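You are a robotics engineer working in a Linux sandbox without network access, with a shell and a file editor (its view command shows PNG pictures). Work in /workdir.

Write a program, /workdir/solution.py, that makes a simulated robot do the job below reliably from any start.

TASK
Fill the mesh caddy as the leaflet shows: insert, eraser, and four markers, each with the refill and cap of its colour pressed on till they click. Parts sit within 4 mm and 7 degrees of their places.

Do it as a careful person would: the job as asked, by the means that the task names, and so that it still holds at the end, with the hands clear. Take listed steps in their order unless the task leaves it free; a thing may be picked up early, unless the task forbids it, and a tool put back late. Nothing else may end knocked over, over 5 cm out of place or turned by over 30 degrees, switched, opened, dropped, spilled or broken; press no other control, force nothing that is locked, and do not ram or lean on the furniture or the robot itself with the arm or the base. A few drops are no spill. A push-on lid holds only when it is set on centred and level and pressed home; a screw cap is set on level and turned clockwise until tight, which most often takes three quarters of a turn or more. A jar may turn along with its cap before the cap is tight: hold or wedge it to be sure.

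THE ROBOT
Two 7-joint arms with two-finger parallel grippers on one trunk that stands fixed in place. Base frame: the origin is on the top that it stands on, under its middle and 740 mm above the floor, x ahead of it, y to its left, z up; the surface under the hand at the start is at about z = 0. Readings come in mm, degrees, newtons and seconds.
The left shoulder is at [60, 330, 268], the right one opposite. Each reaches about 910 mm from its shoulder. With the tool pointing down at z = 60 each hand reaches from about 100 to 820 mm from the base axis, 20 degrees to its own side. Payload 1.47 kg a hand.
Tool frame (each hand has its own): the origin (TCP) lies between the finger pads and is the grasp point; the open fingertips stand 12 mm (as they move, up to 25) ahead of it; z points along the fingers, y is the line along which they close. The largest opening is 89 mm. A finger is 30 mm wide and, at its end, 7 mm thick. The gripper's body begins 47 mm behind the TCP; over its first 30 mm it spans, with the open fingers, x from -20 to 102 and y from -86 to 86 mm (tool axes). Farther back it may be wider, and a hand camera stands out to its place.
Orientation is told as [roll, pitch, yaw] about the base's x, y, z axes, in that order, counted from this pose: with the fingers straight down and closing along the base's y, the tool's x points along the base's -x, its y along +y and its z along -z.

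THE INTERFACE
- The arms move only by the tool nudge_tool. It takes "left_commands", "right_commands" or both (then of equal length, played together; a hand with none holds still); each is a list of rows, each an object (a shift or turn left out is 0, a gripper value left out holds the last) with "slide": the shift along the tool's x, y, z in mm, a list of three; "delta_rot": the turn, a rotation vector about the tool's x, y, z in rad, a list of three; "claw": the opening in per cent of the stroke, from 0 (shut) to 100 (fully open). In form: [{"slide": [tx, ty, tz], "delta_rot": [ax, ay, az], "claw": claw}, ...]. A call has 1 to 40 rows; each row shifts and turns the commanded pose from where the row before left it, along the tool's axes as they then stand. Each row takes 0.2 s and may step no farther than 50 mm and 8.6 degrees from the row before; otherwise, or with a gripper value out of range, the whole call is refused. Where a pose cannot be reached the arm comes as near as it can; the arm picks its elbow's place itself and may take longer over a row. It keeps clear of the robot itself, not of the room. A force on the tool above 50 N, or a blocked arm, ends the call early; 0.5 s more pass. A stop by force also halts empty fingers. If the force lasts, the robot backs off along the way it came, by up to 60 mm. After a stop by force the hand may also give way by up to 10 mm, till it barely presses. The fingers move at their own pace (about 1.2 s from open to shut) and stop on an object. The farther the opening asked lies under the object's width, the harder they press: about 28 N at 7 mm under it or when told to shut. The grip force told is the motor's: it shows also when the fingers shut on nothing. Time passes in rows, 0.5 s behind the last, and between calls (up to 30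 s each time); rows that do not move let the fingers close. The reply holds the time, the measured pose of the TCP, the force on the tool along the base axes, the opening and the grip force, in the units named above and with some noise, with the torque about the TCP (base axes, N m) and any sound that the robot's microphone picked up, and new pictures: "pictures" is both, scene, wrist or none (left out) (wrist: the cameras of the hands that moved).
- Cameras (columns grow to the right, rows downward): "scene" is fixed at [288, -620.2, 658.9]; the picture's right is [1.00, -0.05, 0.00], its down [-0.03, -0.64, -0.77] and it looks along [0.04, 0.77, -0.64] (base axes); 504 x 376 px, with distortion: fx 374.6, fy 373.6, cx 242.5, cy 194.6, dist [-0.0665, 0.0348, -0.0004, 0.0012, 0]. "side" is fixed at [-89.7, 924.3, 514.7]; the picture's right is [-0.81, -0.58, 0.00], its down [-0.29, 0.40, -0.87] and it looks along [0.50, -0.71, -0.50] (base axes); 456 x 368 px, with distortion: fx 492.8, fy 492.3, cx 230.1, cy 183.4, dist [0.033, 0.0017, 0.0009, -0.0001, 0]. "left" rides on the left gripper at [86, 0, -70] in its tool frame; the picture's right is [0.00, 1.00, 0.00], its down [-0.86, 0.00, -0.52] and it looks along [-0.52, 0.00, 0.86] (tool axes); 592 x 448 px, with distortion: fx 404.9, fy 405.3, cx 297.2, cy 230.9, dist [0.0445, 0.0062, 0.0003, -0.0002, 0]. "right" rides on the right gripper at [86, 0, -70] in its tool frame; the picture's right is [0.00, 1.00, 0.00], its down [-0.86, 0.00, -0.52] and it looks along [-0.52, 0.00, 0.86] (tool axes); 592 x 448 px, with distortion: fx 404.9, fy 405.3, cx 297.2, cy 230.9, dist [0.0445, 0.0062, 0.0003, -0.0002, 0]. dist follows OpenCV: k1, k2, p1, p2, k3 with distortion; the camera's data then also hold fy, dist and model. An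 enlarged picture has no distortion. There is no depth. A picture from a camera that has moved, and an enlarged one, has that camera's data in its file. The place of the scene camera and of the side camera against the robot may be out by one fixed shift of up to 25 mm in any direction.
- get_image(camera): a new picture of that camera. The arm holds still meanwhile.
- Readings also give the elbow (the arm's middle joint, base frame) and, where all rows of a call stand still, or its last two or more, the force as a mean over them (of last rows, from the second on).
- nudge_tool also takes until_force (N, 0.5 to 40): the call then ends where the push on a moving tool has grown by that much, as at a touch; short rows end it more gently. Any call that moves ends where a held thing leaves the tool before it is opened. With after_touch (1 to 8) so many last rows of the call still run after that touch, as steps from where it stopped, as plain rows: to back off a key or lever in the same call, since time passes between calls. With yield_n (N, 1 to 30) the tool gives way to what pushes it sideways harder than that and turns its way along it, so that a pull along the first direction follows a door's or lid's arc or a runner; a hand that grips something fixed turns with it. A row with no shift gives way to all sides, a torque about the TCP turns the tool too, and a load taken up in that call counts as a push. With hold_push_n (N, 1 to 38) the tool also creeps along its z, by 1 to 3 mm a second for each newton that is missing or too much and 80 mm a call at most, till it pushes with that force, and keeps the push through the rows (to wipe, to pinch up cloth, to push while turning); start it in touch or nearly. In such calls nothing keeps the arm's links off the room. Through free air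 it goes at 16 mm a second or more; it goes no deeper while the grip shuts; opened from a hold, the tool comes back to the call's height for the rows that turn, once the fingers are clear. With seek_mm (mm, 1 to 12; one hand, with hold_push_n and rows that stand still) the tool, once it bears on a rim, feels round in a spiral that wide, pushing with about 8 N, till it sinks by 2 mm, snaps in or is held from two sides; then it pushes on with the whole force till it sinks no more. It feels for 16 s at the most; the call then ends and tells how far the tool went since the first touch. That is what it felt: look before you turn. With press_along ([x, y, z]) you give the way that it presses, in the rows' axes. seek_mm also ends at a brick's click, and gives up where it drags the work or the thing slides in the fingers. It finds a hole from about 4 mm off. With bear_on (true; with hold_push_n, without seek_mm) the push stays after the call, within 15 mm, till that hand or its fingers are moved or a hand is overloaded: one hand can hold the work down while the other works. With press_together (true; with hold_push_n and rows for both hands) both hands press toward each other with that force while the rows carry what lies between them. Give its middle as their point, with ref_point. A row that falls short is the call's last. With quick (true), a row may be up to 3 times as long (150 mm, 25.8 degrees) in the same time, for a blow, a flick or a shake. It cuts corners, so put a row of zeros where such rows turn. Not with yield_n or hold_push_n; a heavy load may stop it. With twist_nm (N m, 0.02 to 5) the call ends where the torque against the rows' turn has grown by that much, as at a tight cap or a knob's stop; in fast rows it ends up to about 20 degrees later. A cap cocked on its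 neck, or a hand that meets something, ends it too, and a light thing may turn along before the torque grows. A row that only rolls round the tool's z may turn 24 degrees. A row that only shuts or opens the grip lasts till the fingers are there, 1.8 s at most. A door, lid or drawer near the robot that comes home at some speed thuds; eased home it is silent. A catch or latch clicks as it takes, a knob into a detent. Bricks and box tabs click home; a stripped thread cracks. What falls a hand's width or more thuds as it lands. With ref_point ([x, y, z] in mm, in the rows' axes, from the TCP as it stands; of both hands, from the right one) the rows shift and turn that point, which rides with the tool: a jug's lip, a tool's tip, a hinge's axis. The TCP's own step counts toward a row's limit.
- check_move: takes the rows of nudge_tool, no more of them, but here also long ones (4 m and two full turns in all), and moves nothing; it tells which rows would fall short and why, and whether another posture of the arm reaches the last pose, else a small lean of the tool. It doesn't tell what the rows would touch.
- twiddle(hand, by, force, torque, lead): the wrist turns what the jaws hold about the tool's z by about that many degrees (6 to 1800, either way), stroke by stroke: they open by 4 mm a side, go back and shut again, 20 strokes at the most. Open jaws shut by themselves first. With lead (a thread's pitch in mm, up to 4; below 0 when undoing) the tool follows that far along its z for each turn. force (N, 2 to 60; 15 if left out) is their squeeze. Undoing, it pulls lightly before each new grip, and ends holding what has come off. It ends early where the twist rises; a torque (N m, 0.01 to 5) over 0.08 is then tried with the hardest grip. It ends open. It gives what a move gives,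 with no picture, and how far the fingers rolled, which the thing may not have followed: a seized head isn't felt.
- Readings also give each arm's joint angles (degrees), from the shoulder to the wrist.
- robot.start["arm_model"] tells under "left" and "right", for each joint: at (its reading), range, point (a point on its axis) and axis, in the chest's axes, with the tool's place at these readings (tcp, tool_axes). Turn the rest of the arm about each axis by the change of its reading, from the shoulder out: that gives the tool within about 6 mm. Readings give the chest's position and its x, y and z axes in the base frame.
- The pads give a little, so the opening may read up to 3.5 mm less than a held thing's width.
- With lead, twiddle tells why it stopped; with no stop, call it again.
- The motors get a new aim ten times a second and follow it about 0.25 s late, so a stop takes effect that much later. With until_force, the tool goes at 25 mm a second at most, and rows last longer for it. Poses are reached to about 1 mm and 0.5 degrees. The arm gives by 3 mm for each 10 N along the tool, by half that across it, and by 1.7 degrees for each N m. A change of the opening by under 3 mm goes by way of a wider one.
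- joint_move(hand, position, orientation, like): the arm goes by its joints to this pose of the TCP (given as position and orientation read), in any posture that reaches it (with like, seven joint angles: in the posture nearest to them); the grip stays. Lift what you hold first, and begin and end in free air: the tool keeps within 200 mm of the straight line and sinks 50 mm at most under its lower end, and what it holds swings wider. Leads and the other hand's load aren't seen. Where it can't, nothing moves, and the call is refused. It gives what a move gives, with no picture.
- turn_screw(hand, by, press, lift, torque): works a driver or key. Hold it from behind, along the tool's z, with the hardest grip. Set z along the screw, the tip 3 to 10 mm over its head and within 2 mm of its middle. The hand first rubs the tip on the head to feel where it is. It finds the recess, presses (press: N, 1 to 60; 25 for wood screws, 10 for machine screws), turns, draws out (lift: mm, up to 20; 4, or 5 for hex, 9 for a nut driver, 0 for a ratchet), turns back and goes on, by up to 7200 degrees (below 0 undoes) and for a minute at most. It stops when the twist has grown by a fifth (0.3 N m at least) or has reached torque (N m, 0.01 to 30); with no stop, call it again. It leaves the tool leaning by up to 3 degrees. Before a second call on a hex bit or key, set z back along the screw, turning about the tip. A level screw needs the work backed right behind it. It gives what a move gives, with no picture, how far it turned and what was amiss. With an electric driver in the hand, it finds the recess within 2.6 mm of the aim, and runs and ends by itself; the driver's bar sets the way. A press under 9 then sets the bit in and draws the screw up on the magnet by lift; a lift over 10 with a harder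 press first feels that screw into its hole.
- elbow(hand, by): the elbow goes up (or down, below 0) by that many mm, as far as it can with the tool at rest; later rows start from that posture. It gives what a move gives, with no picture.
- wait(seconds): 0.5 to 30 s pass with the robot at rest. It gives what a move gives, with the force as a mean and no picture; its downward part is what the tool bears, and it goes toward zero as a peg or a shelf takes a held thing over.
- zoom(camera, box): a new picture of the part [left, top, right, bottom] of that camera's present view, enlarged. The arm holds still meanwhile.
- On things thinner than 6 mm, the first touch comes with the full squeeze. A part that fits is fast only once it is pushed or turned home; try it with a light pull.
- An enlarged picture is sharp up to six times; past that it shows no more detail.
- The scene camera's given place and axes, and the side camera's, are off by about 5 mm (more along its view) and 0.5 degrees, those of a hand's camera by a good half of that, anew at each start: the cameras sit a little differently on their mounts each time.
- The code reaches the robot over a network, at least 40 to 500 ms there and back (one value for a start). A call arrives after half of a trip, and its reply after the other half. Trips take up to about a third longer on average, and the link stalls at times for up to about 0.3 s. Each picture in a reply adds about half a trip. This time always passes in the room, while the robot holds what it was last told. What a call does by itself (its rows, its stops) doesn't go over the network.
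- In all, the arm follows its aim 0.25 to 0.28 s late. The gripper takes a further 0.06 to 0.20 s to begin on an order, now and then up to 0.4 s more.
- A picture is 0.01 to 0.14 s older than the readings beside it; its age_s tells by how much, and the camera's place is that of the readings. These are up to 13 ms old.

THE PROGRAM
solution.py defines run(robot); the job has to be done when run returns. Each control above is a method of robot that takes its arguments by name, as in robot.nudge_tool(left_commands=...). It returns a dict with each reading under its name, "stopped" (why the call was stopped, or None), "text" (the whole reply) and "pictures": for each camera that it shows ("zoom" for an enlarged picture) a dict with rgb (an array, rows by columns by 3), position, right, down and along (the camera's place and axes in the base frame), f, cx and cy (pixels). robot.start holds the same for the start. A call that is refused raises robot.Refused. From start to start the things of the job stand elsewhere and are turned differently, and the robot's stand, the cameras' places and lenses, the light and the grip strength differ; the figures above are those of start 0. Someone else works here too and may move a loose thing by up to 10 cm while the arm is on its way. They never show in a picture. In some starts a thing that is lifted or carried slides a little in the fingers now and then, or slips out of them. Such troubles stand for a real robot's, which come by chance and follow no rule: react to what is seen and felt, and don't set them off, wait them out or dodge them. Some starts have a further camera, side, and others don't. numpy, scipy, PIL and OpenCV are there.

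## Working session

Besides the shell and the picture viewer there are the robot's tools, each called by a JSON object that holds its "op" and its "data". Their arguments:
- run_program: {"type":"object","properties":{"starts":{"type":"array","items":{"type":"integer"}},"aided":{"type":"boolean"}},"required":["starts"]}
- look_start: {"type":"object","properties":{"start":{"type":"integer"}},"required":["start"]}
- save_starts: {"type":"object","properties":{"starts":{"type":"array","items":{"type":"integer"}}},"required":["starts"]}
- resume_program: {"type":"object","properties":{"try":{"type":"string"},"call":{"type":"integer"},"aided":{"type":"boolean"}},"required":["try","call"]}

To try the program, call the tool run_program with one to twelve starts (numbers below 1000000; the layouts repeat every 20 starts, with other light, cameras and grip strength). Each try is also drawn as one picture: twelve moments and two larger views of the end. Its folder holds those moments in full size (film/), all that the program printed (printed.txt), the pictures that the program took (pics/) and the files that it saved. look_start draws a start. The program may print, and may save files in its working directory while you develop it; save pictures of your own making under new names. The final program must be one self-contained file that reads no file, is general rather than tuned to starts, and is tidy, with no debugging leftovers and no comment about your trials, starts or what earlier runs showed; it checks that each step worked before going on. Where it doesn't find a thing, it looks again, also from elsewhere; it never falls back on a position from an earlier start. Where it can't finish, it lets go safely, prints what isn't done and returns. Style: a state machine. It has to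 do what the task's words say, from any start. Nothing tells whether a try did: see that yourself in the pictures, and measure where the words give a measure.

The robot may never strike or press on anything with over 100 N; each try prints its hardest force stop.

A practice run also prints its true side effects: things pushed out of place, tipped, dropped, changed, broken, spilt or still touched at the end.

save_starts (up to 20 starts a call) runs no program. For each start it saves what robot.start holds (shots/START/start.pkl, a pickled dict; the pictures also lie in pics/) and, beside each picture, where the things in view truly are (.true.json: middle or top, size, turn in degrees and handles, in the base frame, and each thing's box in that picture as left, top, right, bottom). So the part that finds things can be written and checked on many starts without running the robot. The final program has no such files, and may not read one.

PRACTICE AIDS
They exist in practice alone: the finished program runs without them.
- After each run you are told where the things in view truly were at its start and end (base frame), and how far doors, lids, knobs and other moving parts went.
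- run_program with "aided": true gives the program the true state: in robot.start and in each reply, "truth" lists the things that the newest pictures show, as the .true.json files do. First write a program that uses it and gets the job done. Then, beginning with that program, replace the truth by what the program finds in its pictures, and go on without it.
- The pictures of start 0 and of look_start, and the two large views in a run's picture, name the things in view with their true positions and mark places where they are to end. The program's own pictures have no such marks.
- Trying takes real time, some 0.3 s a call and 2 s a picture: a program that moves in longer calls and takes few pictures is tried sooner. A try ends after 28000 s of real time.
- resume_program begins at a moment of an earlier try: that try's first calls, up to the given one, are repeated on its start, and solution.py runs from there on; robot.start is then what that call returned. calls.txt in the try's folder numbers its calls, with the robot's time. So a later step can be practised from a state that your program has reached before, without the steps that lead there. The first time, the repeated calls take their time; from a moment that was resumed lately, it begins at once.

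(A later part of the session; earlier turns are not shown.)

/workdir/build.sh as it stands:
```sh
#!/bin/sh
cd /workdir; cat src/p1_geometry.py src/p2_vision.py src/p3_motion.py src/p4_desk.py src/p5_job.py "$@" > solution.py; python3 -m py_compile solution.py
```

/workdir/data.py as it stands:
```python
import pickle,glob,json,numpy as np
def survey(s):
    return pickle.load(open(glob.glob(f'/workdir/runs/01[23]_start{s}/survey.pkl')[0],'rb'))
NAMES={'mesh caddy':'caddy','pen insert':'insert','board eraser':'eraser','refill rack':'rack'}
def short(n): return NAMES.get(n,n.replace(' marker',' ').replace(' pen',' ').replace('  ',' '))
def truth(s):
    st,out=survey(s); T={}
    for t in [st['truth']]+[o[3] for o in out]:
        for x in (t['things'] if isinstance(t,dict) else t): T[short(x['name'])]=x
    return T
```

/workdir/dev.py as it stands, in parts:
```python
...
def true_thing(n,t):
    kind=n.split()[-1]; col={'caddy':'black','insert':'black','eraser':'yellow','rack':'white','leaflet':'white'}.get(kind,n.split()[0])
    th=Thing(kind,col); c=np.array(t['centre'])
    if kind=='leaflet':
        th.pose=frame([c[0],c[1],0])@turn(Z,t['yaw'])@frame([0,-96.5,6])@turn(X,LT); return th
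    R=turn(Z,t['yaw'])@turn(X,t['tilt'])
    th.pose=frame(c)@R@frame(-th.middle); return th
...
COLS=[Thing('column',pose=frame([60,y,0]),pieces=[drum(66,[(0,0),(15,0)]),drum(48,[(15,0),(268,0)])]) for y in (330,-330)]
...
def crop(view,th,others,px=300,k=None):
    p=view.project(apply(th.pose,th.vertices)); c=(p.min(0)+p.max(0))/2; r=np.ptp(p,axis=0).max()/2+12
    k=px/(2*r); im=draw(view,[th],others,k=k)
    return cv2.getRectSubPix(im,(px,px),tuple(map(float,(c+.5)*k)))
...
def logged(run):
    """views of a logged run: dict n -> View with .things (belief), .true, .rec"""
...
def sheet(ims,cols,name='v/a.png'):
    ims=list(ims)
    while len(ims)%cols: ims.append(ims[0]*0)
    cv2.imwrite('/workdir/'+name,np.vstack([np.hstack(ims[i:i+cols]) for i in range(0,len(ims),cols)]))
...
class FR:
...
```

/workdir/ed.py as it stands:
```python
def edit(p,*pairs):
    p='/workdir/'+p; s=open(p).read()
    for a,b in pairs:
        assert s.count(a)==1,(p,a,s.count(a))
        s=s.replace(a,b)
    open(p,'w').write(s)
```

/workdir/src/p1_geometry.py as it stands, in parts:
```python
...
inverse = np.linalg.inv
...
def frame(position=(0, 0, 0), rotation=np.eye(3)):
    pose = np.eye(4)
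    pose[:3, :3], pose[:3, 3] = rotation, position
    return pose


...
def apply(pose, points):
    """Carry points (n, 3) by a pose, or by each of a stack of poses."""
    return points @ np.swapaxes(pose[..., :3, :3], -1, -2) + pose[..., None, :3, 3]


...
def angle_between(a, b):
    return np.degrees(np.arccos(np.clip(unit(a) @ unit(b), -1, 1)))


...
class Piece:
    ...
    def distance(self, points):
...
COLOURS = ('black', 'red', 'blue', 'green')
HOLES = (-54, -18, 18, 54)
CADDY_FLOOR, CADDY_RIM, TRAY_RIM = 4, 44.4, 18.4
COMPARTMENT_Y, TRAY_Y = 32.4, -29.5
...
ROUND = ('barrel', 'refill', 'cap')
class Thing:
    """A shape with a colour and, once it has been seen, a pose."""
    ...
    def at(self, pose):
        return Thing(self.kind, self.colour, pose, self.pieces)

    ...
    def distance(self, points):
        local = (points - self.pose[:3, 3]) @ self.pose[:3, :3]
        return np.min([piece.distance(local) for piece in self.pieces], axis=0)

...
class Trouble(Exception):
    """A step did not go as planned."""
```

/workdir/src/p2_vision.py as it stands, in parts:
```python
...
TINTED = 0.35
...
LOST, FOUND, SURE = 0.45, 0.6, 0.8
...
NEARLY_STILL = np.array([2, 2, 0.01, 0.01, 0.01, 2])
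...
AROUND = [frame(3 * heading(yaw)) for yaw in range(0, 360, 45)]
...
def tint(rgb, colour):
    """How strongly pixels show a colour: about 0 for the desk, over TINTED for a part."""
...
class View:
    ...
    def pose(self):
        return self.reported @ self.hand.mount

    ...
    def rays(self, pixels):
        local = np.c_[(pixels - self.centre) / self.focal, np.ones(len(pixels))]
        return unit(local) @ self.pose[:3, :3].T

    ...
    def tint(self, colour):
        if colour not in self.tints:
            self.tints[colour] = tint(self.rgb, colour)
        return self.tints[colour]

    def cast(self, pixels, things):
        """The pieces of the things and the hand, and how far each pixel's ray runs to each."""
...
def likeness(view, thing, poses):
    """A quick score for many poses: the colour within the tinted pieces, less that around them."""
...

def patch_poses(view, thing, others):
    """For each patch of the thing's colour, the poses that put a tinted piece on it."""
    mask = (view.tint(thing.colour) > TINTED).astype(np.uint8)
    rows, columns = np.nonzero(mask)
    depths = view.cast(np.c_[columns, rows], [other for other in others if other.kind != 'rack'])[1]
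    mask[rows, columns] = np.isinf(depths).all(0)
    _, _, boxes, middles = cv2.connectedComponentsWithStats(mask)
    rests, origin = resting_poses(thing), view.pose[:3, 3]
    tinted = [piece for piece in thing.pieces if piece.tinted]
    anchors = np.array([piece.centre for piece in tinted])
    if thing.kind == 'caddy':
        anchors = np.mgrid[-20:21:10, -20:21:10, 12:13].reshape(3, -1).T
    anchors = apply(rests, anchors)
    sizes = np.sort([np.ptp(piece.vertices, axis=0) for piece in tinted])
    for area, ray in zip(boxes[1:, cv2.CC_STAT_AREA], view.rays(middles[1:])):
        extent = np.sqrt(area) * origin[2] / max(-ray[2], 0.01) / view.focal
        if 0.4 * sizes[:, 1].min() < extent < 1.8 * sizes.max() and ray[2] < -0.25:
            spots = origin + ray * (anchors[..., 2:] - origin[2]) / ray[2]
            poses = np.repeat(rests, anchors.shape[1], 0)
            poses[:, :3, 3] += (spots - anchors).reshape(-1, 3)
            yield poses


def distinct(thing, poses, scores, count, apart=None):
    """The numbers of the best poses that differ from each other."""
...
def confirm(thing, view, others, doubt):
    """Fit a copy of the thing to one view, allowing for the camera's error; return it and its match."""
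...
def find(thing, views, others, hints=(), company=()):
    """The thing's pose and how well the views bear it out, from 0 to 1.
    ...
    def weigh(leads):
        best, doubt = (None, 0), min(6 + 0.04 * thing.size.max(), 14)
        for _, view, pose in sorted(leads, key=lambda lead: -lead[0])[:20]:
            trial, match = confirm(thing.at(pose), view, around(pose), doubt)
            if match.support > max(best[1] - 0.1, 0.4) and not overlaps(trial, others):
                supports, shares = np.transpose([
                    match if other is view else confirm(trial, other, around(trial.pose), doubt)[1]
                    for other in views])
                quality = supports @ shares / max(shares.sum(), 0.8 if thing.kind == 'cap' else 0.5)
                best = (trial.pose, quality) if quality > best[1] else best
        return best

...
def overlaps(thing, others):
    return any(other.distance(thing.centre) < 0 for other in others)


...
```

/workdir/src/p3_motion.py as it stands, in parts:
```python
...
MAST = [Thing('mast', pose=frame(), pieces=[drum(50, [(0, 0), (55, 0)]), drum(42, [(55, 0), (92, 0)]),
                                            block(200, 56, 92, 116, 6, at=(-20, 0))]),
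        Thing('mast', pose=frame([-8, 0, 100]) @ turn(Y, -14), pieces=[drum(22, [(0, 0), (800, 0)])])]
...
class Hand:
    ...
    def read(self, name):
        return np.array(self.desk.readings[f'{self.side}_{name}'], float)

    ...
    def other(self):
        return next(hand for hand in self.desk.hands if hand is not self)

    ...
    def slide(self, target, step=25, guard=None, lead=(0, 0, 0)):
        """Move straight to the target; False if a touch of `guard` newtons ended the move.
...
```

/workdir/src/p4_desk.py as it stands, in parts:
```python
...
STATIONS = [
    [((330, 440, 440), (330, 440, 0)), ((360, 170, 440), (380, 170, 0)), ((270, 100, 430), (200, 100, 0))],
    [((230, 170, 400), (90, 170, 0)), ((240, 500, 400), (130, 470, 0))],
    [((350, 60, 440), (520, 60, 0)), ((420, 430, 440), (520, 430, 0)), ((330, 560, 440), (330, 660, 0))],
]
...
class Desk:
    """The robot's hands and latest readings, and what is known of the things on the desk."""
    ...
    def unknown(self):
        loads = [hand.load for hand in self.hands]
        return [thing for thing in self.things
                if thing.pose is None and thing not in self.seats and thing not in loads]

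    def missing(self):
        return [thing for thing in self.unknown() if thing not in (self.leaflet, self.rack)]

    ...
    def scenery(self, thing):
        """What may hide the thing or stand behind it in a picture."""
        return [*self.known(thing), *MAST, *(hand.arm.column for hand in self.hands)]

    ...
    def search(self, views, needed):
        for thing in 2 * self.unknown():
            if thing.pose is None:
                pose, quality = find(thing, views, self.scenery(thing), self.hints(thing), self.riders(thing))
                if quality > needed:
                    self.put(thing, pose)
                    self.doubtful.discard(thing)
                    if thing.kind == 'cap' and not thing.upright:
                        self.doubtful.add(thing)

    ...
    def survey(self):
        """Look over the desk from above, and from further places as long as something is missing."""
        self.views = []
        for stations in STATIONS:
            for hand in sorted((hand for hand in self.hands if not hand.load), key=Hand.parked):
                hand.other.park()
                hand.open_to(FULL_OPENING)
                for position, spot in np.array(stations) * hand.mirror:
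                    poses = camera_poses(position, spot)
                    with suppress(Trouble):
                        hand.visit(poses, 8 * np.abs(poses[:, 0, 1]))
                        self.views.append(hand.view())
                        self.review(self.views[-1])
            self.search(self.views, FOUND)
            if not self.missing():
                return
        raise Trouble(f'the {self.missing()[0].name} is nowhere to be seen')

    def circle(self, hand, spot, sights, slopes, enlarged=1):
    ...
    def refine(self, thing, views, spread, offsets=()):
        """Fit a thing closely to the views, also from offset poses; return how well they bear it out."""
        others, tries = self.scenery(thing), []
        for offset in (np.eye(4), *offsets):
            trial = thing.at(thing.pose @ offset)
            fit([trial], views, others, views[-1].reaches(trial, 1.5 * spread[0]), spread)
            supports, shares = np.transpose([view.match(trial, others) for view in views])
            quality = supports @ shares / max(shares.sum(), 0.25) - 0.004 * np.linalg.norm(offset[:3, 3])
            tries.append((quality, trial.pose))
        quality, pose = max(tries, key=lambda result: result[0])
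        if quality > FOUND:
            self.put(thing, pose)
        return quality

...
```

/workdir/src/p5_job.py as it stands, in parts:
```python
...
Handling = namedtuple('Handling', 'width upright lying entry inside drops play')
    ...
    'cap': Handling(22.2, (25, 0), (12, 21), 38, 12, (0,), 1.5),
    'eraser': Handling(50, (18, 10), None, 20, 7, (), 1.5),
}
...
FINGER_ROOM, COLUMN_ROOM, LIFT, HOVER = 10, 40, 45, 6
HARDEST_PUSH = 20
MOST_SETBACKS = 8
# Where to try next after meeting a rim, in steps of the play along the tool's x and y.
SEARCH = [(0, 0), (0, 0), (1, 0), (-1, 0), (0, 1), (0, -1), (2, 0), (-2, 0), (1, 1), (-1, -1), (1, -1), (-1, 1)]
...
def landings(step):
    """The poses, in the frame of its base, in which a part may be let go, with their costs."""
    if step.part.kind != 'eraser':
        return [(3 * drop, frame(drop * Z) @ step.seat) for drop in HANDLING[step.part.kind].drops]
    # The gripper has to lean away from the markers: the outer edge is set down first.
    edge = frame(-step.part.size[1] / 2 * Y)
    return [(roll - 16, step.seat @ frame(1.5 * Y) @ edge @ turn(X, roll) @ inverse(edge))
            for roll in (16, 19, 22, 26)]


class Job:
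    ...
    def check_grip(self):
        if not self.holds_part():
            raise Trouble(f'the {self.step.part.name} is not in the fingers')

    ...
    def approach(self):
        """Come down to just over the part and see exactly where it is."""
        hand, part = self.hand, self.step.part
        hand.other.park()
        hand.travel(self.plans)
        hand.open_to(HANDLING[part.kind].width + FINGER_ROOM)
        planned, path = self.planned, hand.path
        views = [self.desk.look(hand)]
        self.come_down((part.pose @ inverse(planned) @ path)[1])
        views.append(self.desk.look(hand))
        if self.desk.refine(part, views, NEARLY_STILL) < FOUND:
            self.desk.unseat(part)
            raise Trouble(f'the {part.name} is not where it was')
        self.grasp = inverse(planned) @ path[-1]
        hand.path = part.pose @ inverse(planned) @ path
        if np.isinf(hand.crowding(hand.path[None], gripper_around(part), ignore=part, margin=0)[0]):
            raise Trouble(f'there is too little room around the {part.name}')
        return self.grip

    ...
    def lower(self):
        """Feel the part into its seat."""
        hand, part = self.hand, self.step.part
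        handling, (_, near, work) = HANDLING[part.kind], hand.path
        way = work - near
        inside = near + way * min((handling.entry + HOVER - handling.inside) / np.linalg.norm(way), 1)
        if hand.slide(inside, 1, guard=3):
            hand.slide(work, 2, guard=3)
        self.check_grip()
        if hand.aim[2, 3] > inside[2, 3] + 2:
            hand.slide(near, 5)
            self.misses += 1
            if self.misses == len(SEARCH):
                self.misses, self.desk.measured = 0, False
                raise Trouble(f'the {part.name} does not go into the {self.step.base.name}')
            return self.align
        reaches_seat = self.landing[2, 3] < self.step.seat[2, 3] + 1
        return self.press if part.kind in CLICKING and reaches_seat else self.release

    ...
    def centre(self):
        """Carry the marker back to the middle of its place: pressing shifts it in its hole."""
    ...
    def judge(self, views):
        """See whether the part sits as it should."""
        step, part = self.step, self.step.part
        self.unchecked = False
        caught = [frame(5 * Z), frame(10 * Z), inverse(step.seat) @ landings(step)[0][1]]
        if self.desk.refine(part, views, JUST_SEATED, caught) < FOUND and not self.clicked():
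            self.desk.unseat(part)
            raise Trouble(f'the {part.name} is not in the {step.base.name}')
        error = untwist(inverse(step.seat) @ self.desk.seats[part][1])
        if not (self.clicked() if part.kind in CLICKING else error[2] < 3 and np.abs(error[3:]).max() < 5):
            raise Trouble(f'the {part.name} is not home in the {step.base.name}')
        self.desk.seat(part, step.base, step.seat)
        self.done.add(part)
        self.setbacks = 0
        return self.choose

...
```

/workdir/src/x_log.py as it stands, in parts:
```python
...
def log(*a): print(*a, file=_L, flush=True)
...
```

```bash
cd /workdir && cat > t12.py <<'EOF'
exec(open('/workdir/dev.py').read())
V=logged('024_start20'); ims=[]
for n in range(1,24):
    v=V[n]
    if 'black barrel' not in v.true: continue
    th=v.true['black barrel']; oth=[t for k,t in v.things.items() if k!='black barrel']+MAST+COLS
    t,m=confirm(th,v,oth,8)
    if m.share>0.3:
        print(n,v.hand.side,np.round(m,2),(t.centre-th.centre).round(1)); ims.append(crop(v,t,oth,300))
        print('     ',[ (k,(x.centre-v.true[k].centre).round().tolist()) for k,x in v.things.items() if k in v.true and np.linalg.norm(x.centre-v.true[k].centre)>12 and k!='leaflet'])
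sheet(ims[:10],5)
EOF
python3 t12.py
```

```text
1 left [0.84 1.  ] [-2.2  3.5  0. ]
      []
2 left [0.81 1.  ] [-0.4  0.   0. ]
      []
3 left [0.83 1.  ] [-2.   0.6  0. ]
      []
10 left [0.86 0.45] [-3.8  3.1  0. ]
      []
11 left [0.77 1.  ] [ 4.3 -6.3  0. ]
      []
12 left [0.87 1.  ] [-0.7  3.9  0. ]
      []
20 left [0.75 1.  ] [-1.9  0.8  0. ]
      []
21 left [0.76 1.  ] [-0.7 -0.1  0. ]
      []
22 left [0.82 1.  ] [-1.9  0.6  0. ]
      []
```

View /workdir/v/a.png

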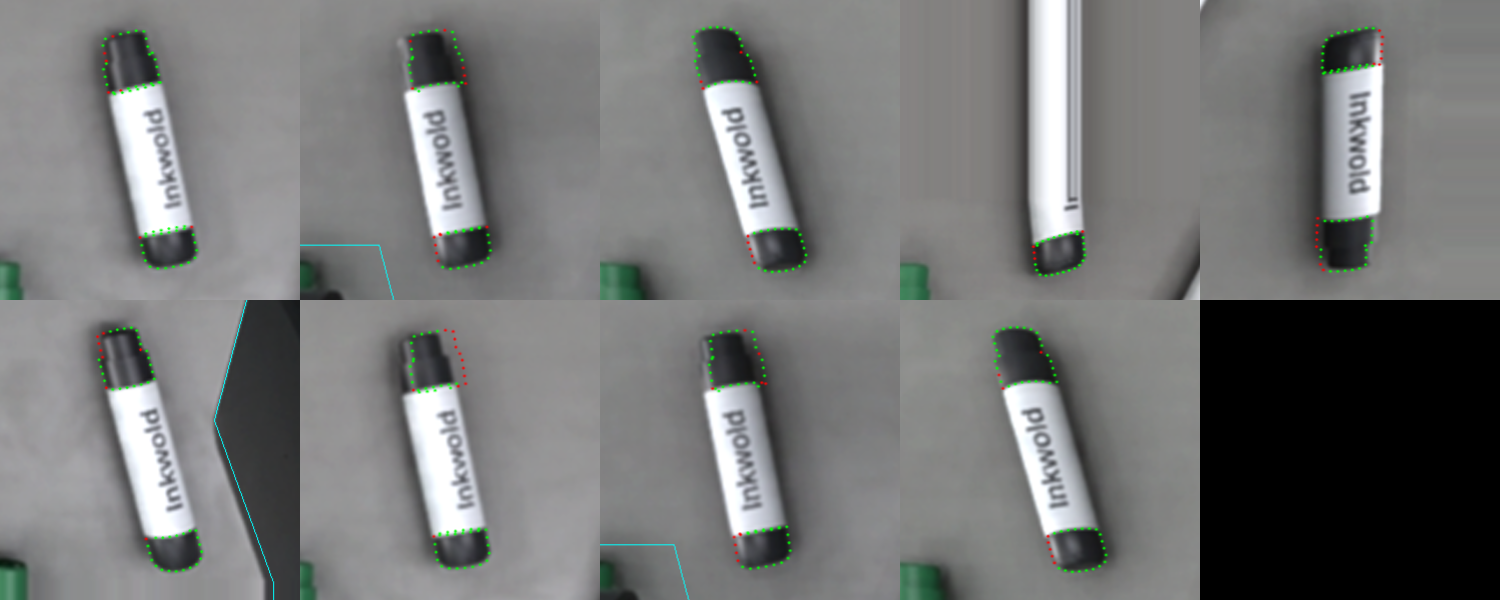

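```bash
cd /workdir && cat > t12.py <<'EOF'
exec(open('/workdir/dev.py').read())
V=logged('024_start20'); views=[V[n] for n in range(1,7)]
B=V[7].things; oth=[t for k,t in B.items() if k!='black barrel']+MAST+COLS
T=V[1].true['black barrel']; th=Thing('barrel','black')
leads=[]
for k,view in enumerate(views):
    for poses in patch_poses(view,th,oth):
        sc=likeness(view,th,poses)
        leads+=[(sc[i],k,poses[i]) for i in {0,*distinct(th,poses,sc,4)}]
leads.sort(key=lambda l:-l[0]); print(len(leads))
for r,(s,k,p) in enumerate(leads):
    t=th.at(p); e=np.linalg.norm(t.centre-T.centre); a=angle_between(t.axis,T.axis)
    if r<22 or (e<25 and min(a,180-a)<25):
        tr,m=confirm(t,views[k],oth,9.8)
        print(r,round(float(s),2),k,t.centre.round(),round(e),round(a),np.round(m,2),round(np.linalg.norm(tr.centre-T.centre)))
print([ (k,float(likeness(v,th,T.pose[None])[0].round(2))) for k,v in enumerate(views)])
print(find(th,views,oth)[1])
sheet([np.dstack([np.clip(v.tint('black')*255/0.7,0,255).astype(np.uint8)]*2+[(v.tint('black')>TINTED).astype(np.uint8)*255]) for v in views[:3]],3)
EOF
python3 t12.py
```

```text
218
0 0.35 5 [ 263. -184.   10.] 508 132 [0.08 0.45] 508
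1 0.31 4 [ 322. -200.   10.] 517 12 [0.17 0.35] 513
2 0.31 5 [126.  64.  10.] 342 92 [0.86 0.33] 341
3 0.29 1 [606. 391.  10.] 259 68 [0.24 0.53] 250
4 0.28 2 [290. 333.  10.] 71 60 [0.26 1.  ] 74
5 0.27 4 [ 364. -230.   10.] 545 52 [0.36 0.33] 550
6 0.26 5 [128.  67.  10.] 339 92 [0.57 0.38] 342
7 0.26 0 [189. 166.  10.] 226 36 [0.74 0.45] 230
8 0.25 2 [226. 140.  48.] 222 90 [0.73 0.9 ] 226
9 0.25 5 [237.  96.  10.] 251 92 [0.62 0.67] 254
10 0.25 2 [289. 330.  10.] 71 116 [0.33 1.  ] 70
11 0.25 5 [116.  60.  10.] 353 108 [0.92 0.33] 355
12 0.25 0 [273. 257.  10.] 104 28 [0.39 0.36] 111
13 0.24 4 [ 234. -364.   10.] 690 116 [0 0] 690
14 0.24 4 [ 204. -333.   10.] 666 180 [0.58 0.2 ] 669
15 0.24 3 [ 154. -606.   10.] 943 180 [0.67 0.23] 946
16 0.24 5 [103.  52.  10.] 367 52 [0.72 0.32] 368
17 0.24 5 [  85. -274.   10.] 650 148 [0.72 0.33] 647
18 0.24 3 [ 184. -637.   10.] 968 116 [0 0] 968
19 0.24 3 [ 175. -559.   10.] 893 76 [0.36 0.67] 894
20 0.24 1 [237. 111.  10.] 238 100 [0.57 0.55] 239
21 0.24 3 [ 163. -606.   10.] 942 4 [0.47 0.42] 936
[(0, 0.3199999928474426), (1, 0.3400000035762787), (2, 0.28999999165534973), (3, 0.0), (4, 0.0), (5, 0.0)]
0.45163667663469015
```

View /workdir/v/a.png

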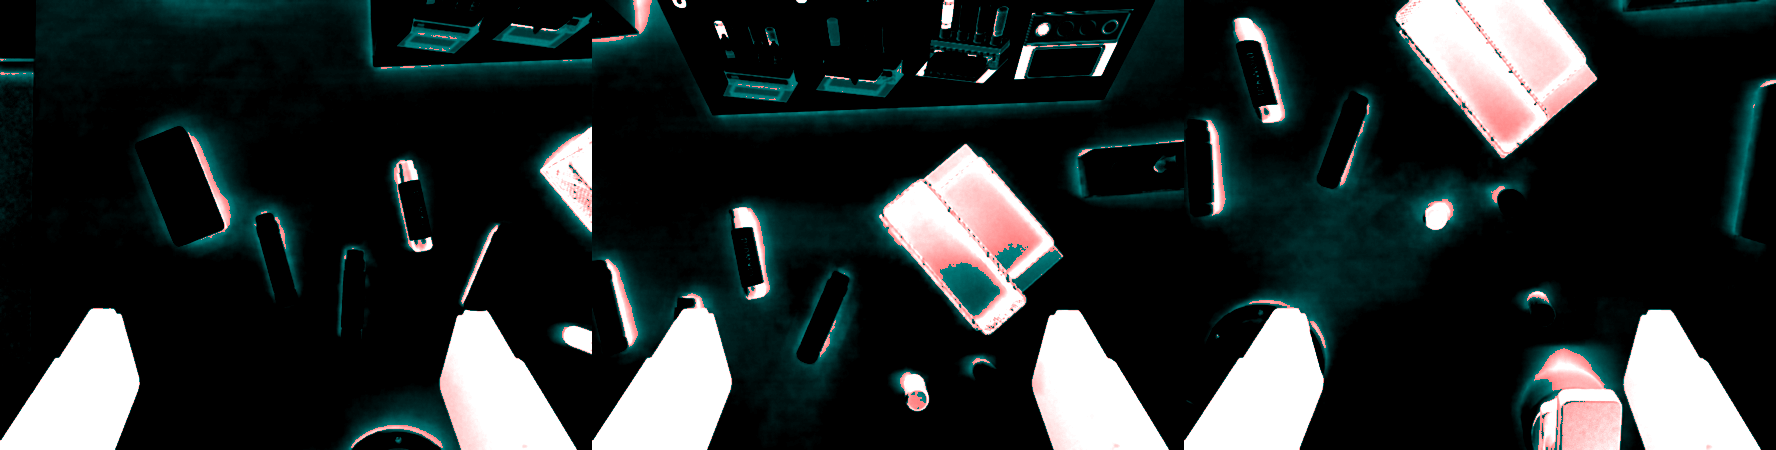

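```bash
cd /workdir && cat > t13.py <<'EOF'
"""t13.py PART(0|1): search from scratch on the first survey round of all logged runs"""
exec(open('/workdir/dev.py').read())
runs=[d.split('/')[-1] for r in sys.argv[2:] for d in sorted(glob.glob(f'/workdir/runs/{r}_start*'))][int(sys.argv[1])::2]
tot=0
for run_ in runs:
    V=logged(run_); L=open(f'/workdir/runs/{run_}/log.txt').read(); n=int(L.split('search ')[1].split()[0]); views=[V[k] for k in range(1,n+1)]
    start,snaps,_=pickle.load(open(f'/workdir/runs/{run_}/snaps.pkl','rb')); r=FR(); r.start={**start,**snaps[0]['readings']}; d=Desk(r)
    T={}
    for v in views: T.update(v.true)
    t0=time.time(); d.search(views,FOUND); tot+=time.time()-t0
    bad=[]
    for t in d.things:
        if t.pose is None: bad.append(t.name+(' MISSING' if t.name in T else ' unseen'))
        elif t.name in T and t.kind!='leaflet' and (np.linalg.norm(t.centre-T[t.name].centre)>12 or (t.kind=='barrel' and angle_between(t.axis,T[t.name].axis)>20)): bad.append(f'{t.name} WRONG {np.linalg.norm(t.centre-T[t.name].centre):.0f}')
    if bad: print(run_,bad,flush=True)
print(len(runs),'runs',round(tot/len(runs),1),'s each')
EOF
(OMP_NUM_THREADS=1 python3 t13.py 0 020 022 024 > v/m1.txt 2>&1 & OMP_NUM_THREADS=1 python3 t13.py 1 020 022 024 > v/m2.txt 2>&1; wait); cat v/m1.txt v/m2.txt
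python3 - <<'EOF'
from ed import edit
edit('src/p2_vision.py',
("""def patch_poses(view, thing, others):
    \"\"\"For each patch of the thing's colour, the poses that put a tinted piece on it.\"\"\"
    mask = (view.tint(thing.colour) > TINTED).astype(np.uint8)
    rows, columns = np.nonzero(mask)
    depths = view.cast(np.c_[columns, rows], [other for other in others if other.kind != 'rack'])[1]
    mask[rows, columns] = np.isinf(depths).all(0)
    _, _, boxes, middles = cv2.connectedComponentsWithStats(mask)
""","""def patches(view, colour, others):
    \"\"\"The middles and areas of the patches of a colour that no known thing accounts for.

    Shadows may join patches, so their strongest parts are listed as well.
    \"\"\"
    tints = view.tint(colour).copy()
    rows, columns = np.nonzero(tints > TINTED)
    depths = view.cast(np.c_[columns, rows], [other for other in others if other.kind != 'rack'])[1]
    tints[rows, columns] *= np.isinf(depths).all(0)
    found = np.zeros((0, 3))
    for level in np.multiply(TINTED, [1, 1.5, 2]):
        _, _, boxes, middles = cv2.connectedComponentsWithStats((tints > level).astype(np.uint8))
        new = np.all(np.linalg.norm(middles[1:, None] - found[:, :2], axis=-1) > 4, 1)
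        found = np.vstack([found, np.c_[middles, boxes[:, cv2.CC_STAT_AREA]][1:][new]])
    return found[:, :2], found[:, 2]


def patch_poses(view, thing, others):
    \"\"\"For each patch of the thing's colour, the poses that put a tinted piece on it.\"\"\"
    middles, areas = patches(view, thing.colour, others)
"""),
("zip(boxes[1:, cv2.CC_STAT_AREA], view.rays(middles[1:]))","zip(areas, view.rays(middles))"),
("""        for _, view, pose in sorted(leads, key=lambda lead: -lead[0])[:20]:
""","""        for rank, (_, view, pose) in enumerate(sorted(leads, key=lambda lead: -lead[0])):
            if rank >= (20 if best[1] > FOUND else 50):
                break
"""))
EOF
echo AFTER; (OMP_NUM_THREADS=1 python3 t13.py 0 020 022 024 > v/m1.txt 2>&1 & OMP_NUM_THREADS=1 python3 t13.py 1 020 022 024 > v/m2.txt 2>&1; wait); cat v/m1.txt v/m2.txt
```

```text
024_start20 ['black barrel MISSING']
024_start28 ['black barrel MISSING']
18 runs 7.9 s each
020_start5 ['black barrel MISSING']
022_start16 ['black cap MISSING', 'red refill MISSING']
17 runs 8.1 s each
AFTER
18 runs 10.3 s each
022_start16 ['black cap WRONG 237']
17 runs 10.5 s each
```

```bash
cd /workdir && cat > t12.py <<'EOF'
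exec(open('/workdir/dev.py').read())
run_='022_start16'; V=logged(run_); views=[V[k] for k in range(1,7)]
start,snaps,_=pickle.load(open(f'/workdir/runs/{run_}/snaps.pkl','rb')); r=FR(); r.start={**start,**snaps[0]['readings']}; d=Desk(r)
_find=find
def find(t,*a):
    p,q=_find(t,*a); print(t.name,round(float(q),2),None if p is None else t.at(p).centre.round()); return p,q
d.search(views,FOUND); th=d.caps[0]; ims=[]
for v in views:
    t,m=confirm(th,v,d.scenery(th),8); print(np.round(m,2))
    if m.share>0: ims.append(crop(v,t,d.scenery(th),300))
sheet(ims,len(ims))
EOF
python3 t12.py
```

```text
leaflet 0.99 [ 603. -188.  111.]
caddy 0.93 [ 155. -138.   23.]
insert 1.0 [ 385. -362.   26.]
eraser 0.98 [ 380. -188.   16.]
black cap 0.62 [  91. -207.   11.]
red cap 1.0 [327. -98.  22.]
blue cap 1.0 [ 170. -361.   23.]
green cap 1.0 [ 444. -542.   22.]
black barrel 0.9 [305.  59.  10.]
red barrel 0.92 [333. 195.  10.]
blue barrel 0.97 [352. -28.  10.]
green barrel 0.91 [161.  16.  10.]
red refill 0.95 [ 230. -306.   51.]
rack 0.99 [ 246. -364.   18.]
green refill 0.85 [ 240. -344.   51.]
blue refill 0.93 [ 262. -425.   51.]
black refill 0.98 [ 251. -385.   51.]
[0 0]
[0 0]
[0.   0.27]
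[0 0]
[0 0]
[0.91 0.57]
```

View /workdir/v/a.png

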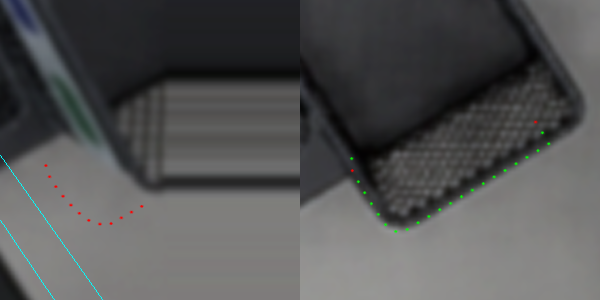

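```bash
cd /workdir && python3 - <<'EOF'
from ed import edit
edit('src/p2_vision.py',("other.distance(thing.centre) < 0 for other","other.distance(thing.centre) < 5 for other"))
edit('t13.py',("tot=0\n","""tot=0; Q=[]; _find=find
def find(t,*a):
    p,q=_find(t,*a); Q.append((round(float(q),2),t.name,run_)); return p,q
"""),("print(len(runs),'runs'","print(sorted(Q)[:14]); print(len(runs),'runs'"))
EOF
(OMP_NUM_THREADS=1 python3 t13.py 0 020 022 024 > v/m1.txt 2>&1 & OMP_NUM_THREADS=1 python3 t13.py 1 020 022 024 > v/m2.txt 2>&1; wait); cat v/m1.txt v/m2.txt
```

```text
[(0.61, 'leaflet', '024_start22'), (0.61, 'red cap', '024_start31'), (0.62, 'black barrel', '024_start31'), (0.72, 'green refill', '020_start0'), (0.72, 'leaflet', '022_start3'), (0.73, 'black barrel', '022_start19'), (0.75, 'black barrel', '024_start26'), (0.78, 'blue refill', '020_start12'), (0.78, 'leaflet', '020_start4'), (0.79, 'green barrel', '022_start19'), (0.8, 'blue refill', '024_start28'), (0.81, 'black barrel', '022_start3'), (0.82, 'black refill', '020_start0'), (0.83, 'black barrel', '024_start20')]
18 runs 10.3 s each
022_start16 ['black cap WRONG 237']
[(0.61, 'red cap', '020_start11'), (0.62, 'black cap', '022_start16'), (0.71, 'leaflet', '024_start23'), (0.75, 'green cap', '022_start14'), (0.81, 'leaflet', '020_start5'), (0.82, 'black barrel', '020_start7'), (0.82, 'black barrel', '022_start18'), (0.83, 'black barrel', '024_start29'), (0.83, 'blue refill', '024_start23'), (0.83, 'leaflet', '022_start18'), (0.84, 'black refill', '020_start11'), (0.84, 'caddy', '022_start10'), (0.84, 'green refill', '024_start23'), (0.84, 'leaflet', '020_start11')]
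17 runs 10.4 s each
```

```bash
cd /workdir && python3 - <<'EOF'
from ed import edit
edit('src/p4_desk.py',
("""                if quality > needed:
""","""                if quality > (FOUND if thing.colour == 'white' else needed):
"""),
("""        for stations in STATIONS:
""","""        for stations, needed in zip(STATIONS, (FOUND + 0.12, FOUND + 0.06, FOUND)):
"""),
("""            self.search(self.views, FOUND)
            if not self.missing():
                return
        raise Trouble(f'the {self.missing()[0].name} is nowhere to be seen')
""","""            self.search(self.views, needed)
            if not self.unknown():
                return
        if self.missing():
            raise Trouble(f'the {self.missing()[0].name} is nowhere to be seen')
"""),
("""            quality = supports @ shares / max(shares.sum(), 0.25) - 0.004 * np.linalg.norm(offset[:3, 3])
            tries.append((quality, trial.pose))
""","""            handicap = 0.004 * min(np.linalg.norm(offset[:3, 3]), 10)
            tries.append((supports @ shares / max(shares.sum(), 0.25) - handicap, trial.pose))
"""))
edit('src/p5_job.py',
("Handling(50, (18, 10), None, 20, 7, (), 1.5)","Handling(50, (18, 10), None, 20, 16, (), 1.5)"),
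("step.seat @ frame(1.5 * Y) @ edge","step.seat @ frame(Y) @ edge"),
("""        if self.desk.refine(part, views, NEARLY_STILL) < FOUND:
""","""        # Seen in part, the insert may have been taken for one hole further on.
        offsets = [frame(side * HOLE_PITCH * X) for side in (-1, 1)] if part.kind == 'insert' else AROUND
        if self.desk.refine(part, views, NEARLY_STILL, offsets) < FOUND:
"""),
("""            hand.slide(work, 2, guard=3)
        self.check_grip()
""","""            hand.slide(work, 2 if part.kind in ROUND else 1, guard=3)
        self.check_grip()
"""),
("error[2] < 3 and np.abs(error[3:]).max() < 5):","np.all(np.abs(error) < TOLERANCE)):"),
("""HARDEST_PUSH = 20
""","""HARDEST_PUSH = 20
TOLERANCE = np.array([4, 4, 3, 5, 5, 5])
"""))
edit('src/p1_geometry.py',("""HOLES = (-54, -18, 18, 54)
""","""HOLE_PITCH = 36
HOLES = HOLE_PITCH * np.array([-1.5, -0.5, 0.5, 1.5])
"""))
EOF
for d in runs/02[024]_start*; do n=$(grep -c SLID $d/log.txt); [ $n -gt 0 ] && { echo $d; grep -B3 SLID $d/log.txt | grep -E "SLID" | cut -c1-150; }; done; grep -l "held thing left" runs/0[12]*/log.txt
cat > t14.py <<'EOF'
exec(open('/workdir/dev.py').read())
for d in sorted(glob.glob('/workdir/runs/02[024]_start*')):
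    R=pickle.load(open(d+'/views.pkl','rb')); T={}
    for r in R: T.update(r['truth'])
    p=R[-1]['things'].get('leaflet'); t=true_thing('leaflet',T['leaflet'])
    e=None if p is None else np.abs(apply(inverse(t.pose)@p,t.vertices[-96:])-t.vertices[-96:]).max(0).round()
    if e is None or e.max()>10 or 'rack' not in R[-1]['things']: print(d[-11:],e,'rack' in R[-1]['things'])
EOF
python3 t14.py
```

```text
runs/022_start1
    v31 hold 5.68 change [1.5,5.1,-0.3] before ERR[-0.3,0.0,5.3] yaw 0.3 tilt 0 after ERR[-0.4,-0.1,0.1] yaw 0.3 tilt 0 SLID
    v134 hold 13.29 change [-7.2,1.8,13.0] before ERR[4.6,1.3,6.0] yaw -8.8 tilt 30 after ERR[5.2,1.8,6.2] yaw -3.9 tilt 30 SLID
runs/022_start13
    v18 hold 4.46 change [1.3,4.3,-0.0] before ERR[0.4,0.2,4.9] yaw -0.1 tilt 0 after ERR[0.4,0.0,0.4] yaw -0.1 tilt 0 SLID
    v85 hold 3.60 change [1.3,-3.2,0.3] before ERR[0.7,-0.7,0.0] tilt 0.2/0 after ERR[2.4,-2.0,2.7] tilt 0.2/0 SLID
    v86 hold 3.48 change [-1.0,2.7,-1.0] before ERR[2.6,-1.4,2.7] tilt 0.1/0 after ERR[0.9,-0.2,0.4] tilt 0.9/0 SLID
runs/022_start14
    v20 hold 4.10 change [1.1,3.9,0.0] before ERR[-0.4,0.5,3.3] yaw 0.0 tilt 0 after ERR[-0.5,0.5,-0.8] yaw 0.0 tilt 0 SLID
runs/022_start18
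    v112 hold 3.95 change [1.0,3.5,-0.3] before ERR[-1.5,-0.3,3.3] yaw 0.0 tilt 22 after ERR[-0.2,-0.3,-0.1] yaw 0.2 tilt 22 SLID
runs/024_start20
    v56 hold 5.72 change [1.1,0.2,-4.5] before ERR[0.1,-1.1,-0.8] tilt 0.2/6 after ERR[-1.1,0.3,-0.2] tilt 4.6/6 SLID
runs/024_start21
    v36 hold 4.46 change [1.1,0.1,-3.6] before ERR[1.7,-0.1,-0.8] tilt 0.1/4 after ERR[0.5,-0.9,-0.3] tilt 3.6/4 SLID
runs/024_start22
    v117 hold 3.95 change [0.7,2.9,0.8] before ERR[2.3,0.2,3.0] yaw -0.8 tilt 23 after ERR[0.9,-0.3,0.3] yaw -0.4 tilt 23 SLID
    v118 hold 9.59 change [0.8,6.6,2.8] before ERR[3.2,0.9,6.9] yaw -1.4 tilt 22 after ERR[0.9,-0.1,0.5] yaw -0.4 tilt 22 SLID
runs/024_start23
    v36 hold 5.78 change [2.6,-0.3,-5.5] before ERR[1.0,2.0,-1.3] tilt 0.3/5 after ERR[0.4,1.3,-0.5] tilt 5.3/5 SLID
runs/024_start29
    v48 hold 4.26 change [-2.0,-2.2,4.2] before ERR[-0.1,-0.2,-0.4] tilt 0.1/5 after ERR[-0.6,-0.6,-0.3] tilt 4.2/5 SLID
runs/018_start5/log.txt
runs/020_start5/log.txt
runs/022_start1/log.txt
runs/024_start1/log.txt
024_start22 [112.   4.   7.] True
```

```bash
cd /workdir && ls && cat build.sh && wc -l src/*.py
```

```text
__pycache__
an_moves.py
build.sh
cal1.py
cal_right0.npy
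check.py
data.py
dev.py
dims.py
dry.py
ed.py
explore_base.py
kin0.py
lib0.py
m1.py
m2.py
mkresume.py
mock.py
mont.py
mounts.pkl
pics
probe_base.py
rect.py
rep.py
runs
shots
show.py
solution.py
src
start0
summ.py
t1.py
t10.py
t11.py
t12.py
t13.py
t14.py
t2.py
t3.py
t4.py
t5.py
t6.py
t7.py
t8.py
t9.py
v
#!/bin/sh
cd /workdir; cat src/p1_geometry.py src/p2_vision.py src/p3_motion.py src/p4_desk.py src/p5_job.py "$@" > solution.py; python3 -m py_compile solution.py
  249 src/p1_geometry.py
  388 src/p2_vision.py
  376 src/p3_motion.py
  278 src/p4_desk.py
  487 src/p5_job.py
   26 src/x_collect.py
   93 src/x_log.py
   10 src/x_probe.py
   30 src/x_snap.py
 1937 total
```

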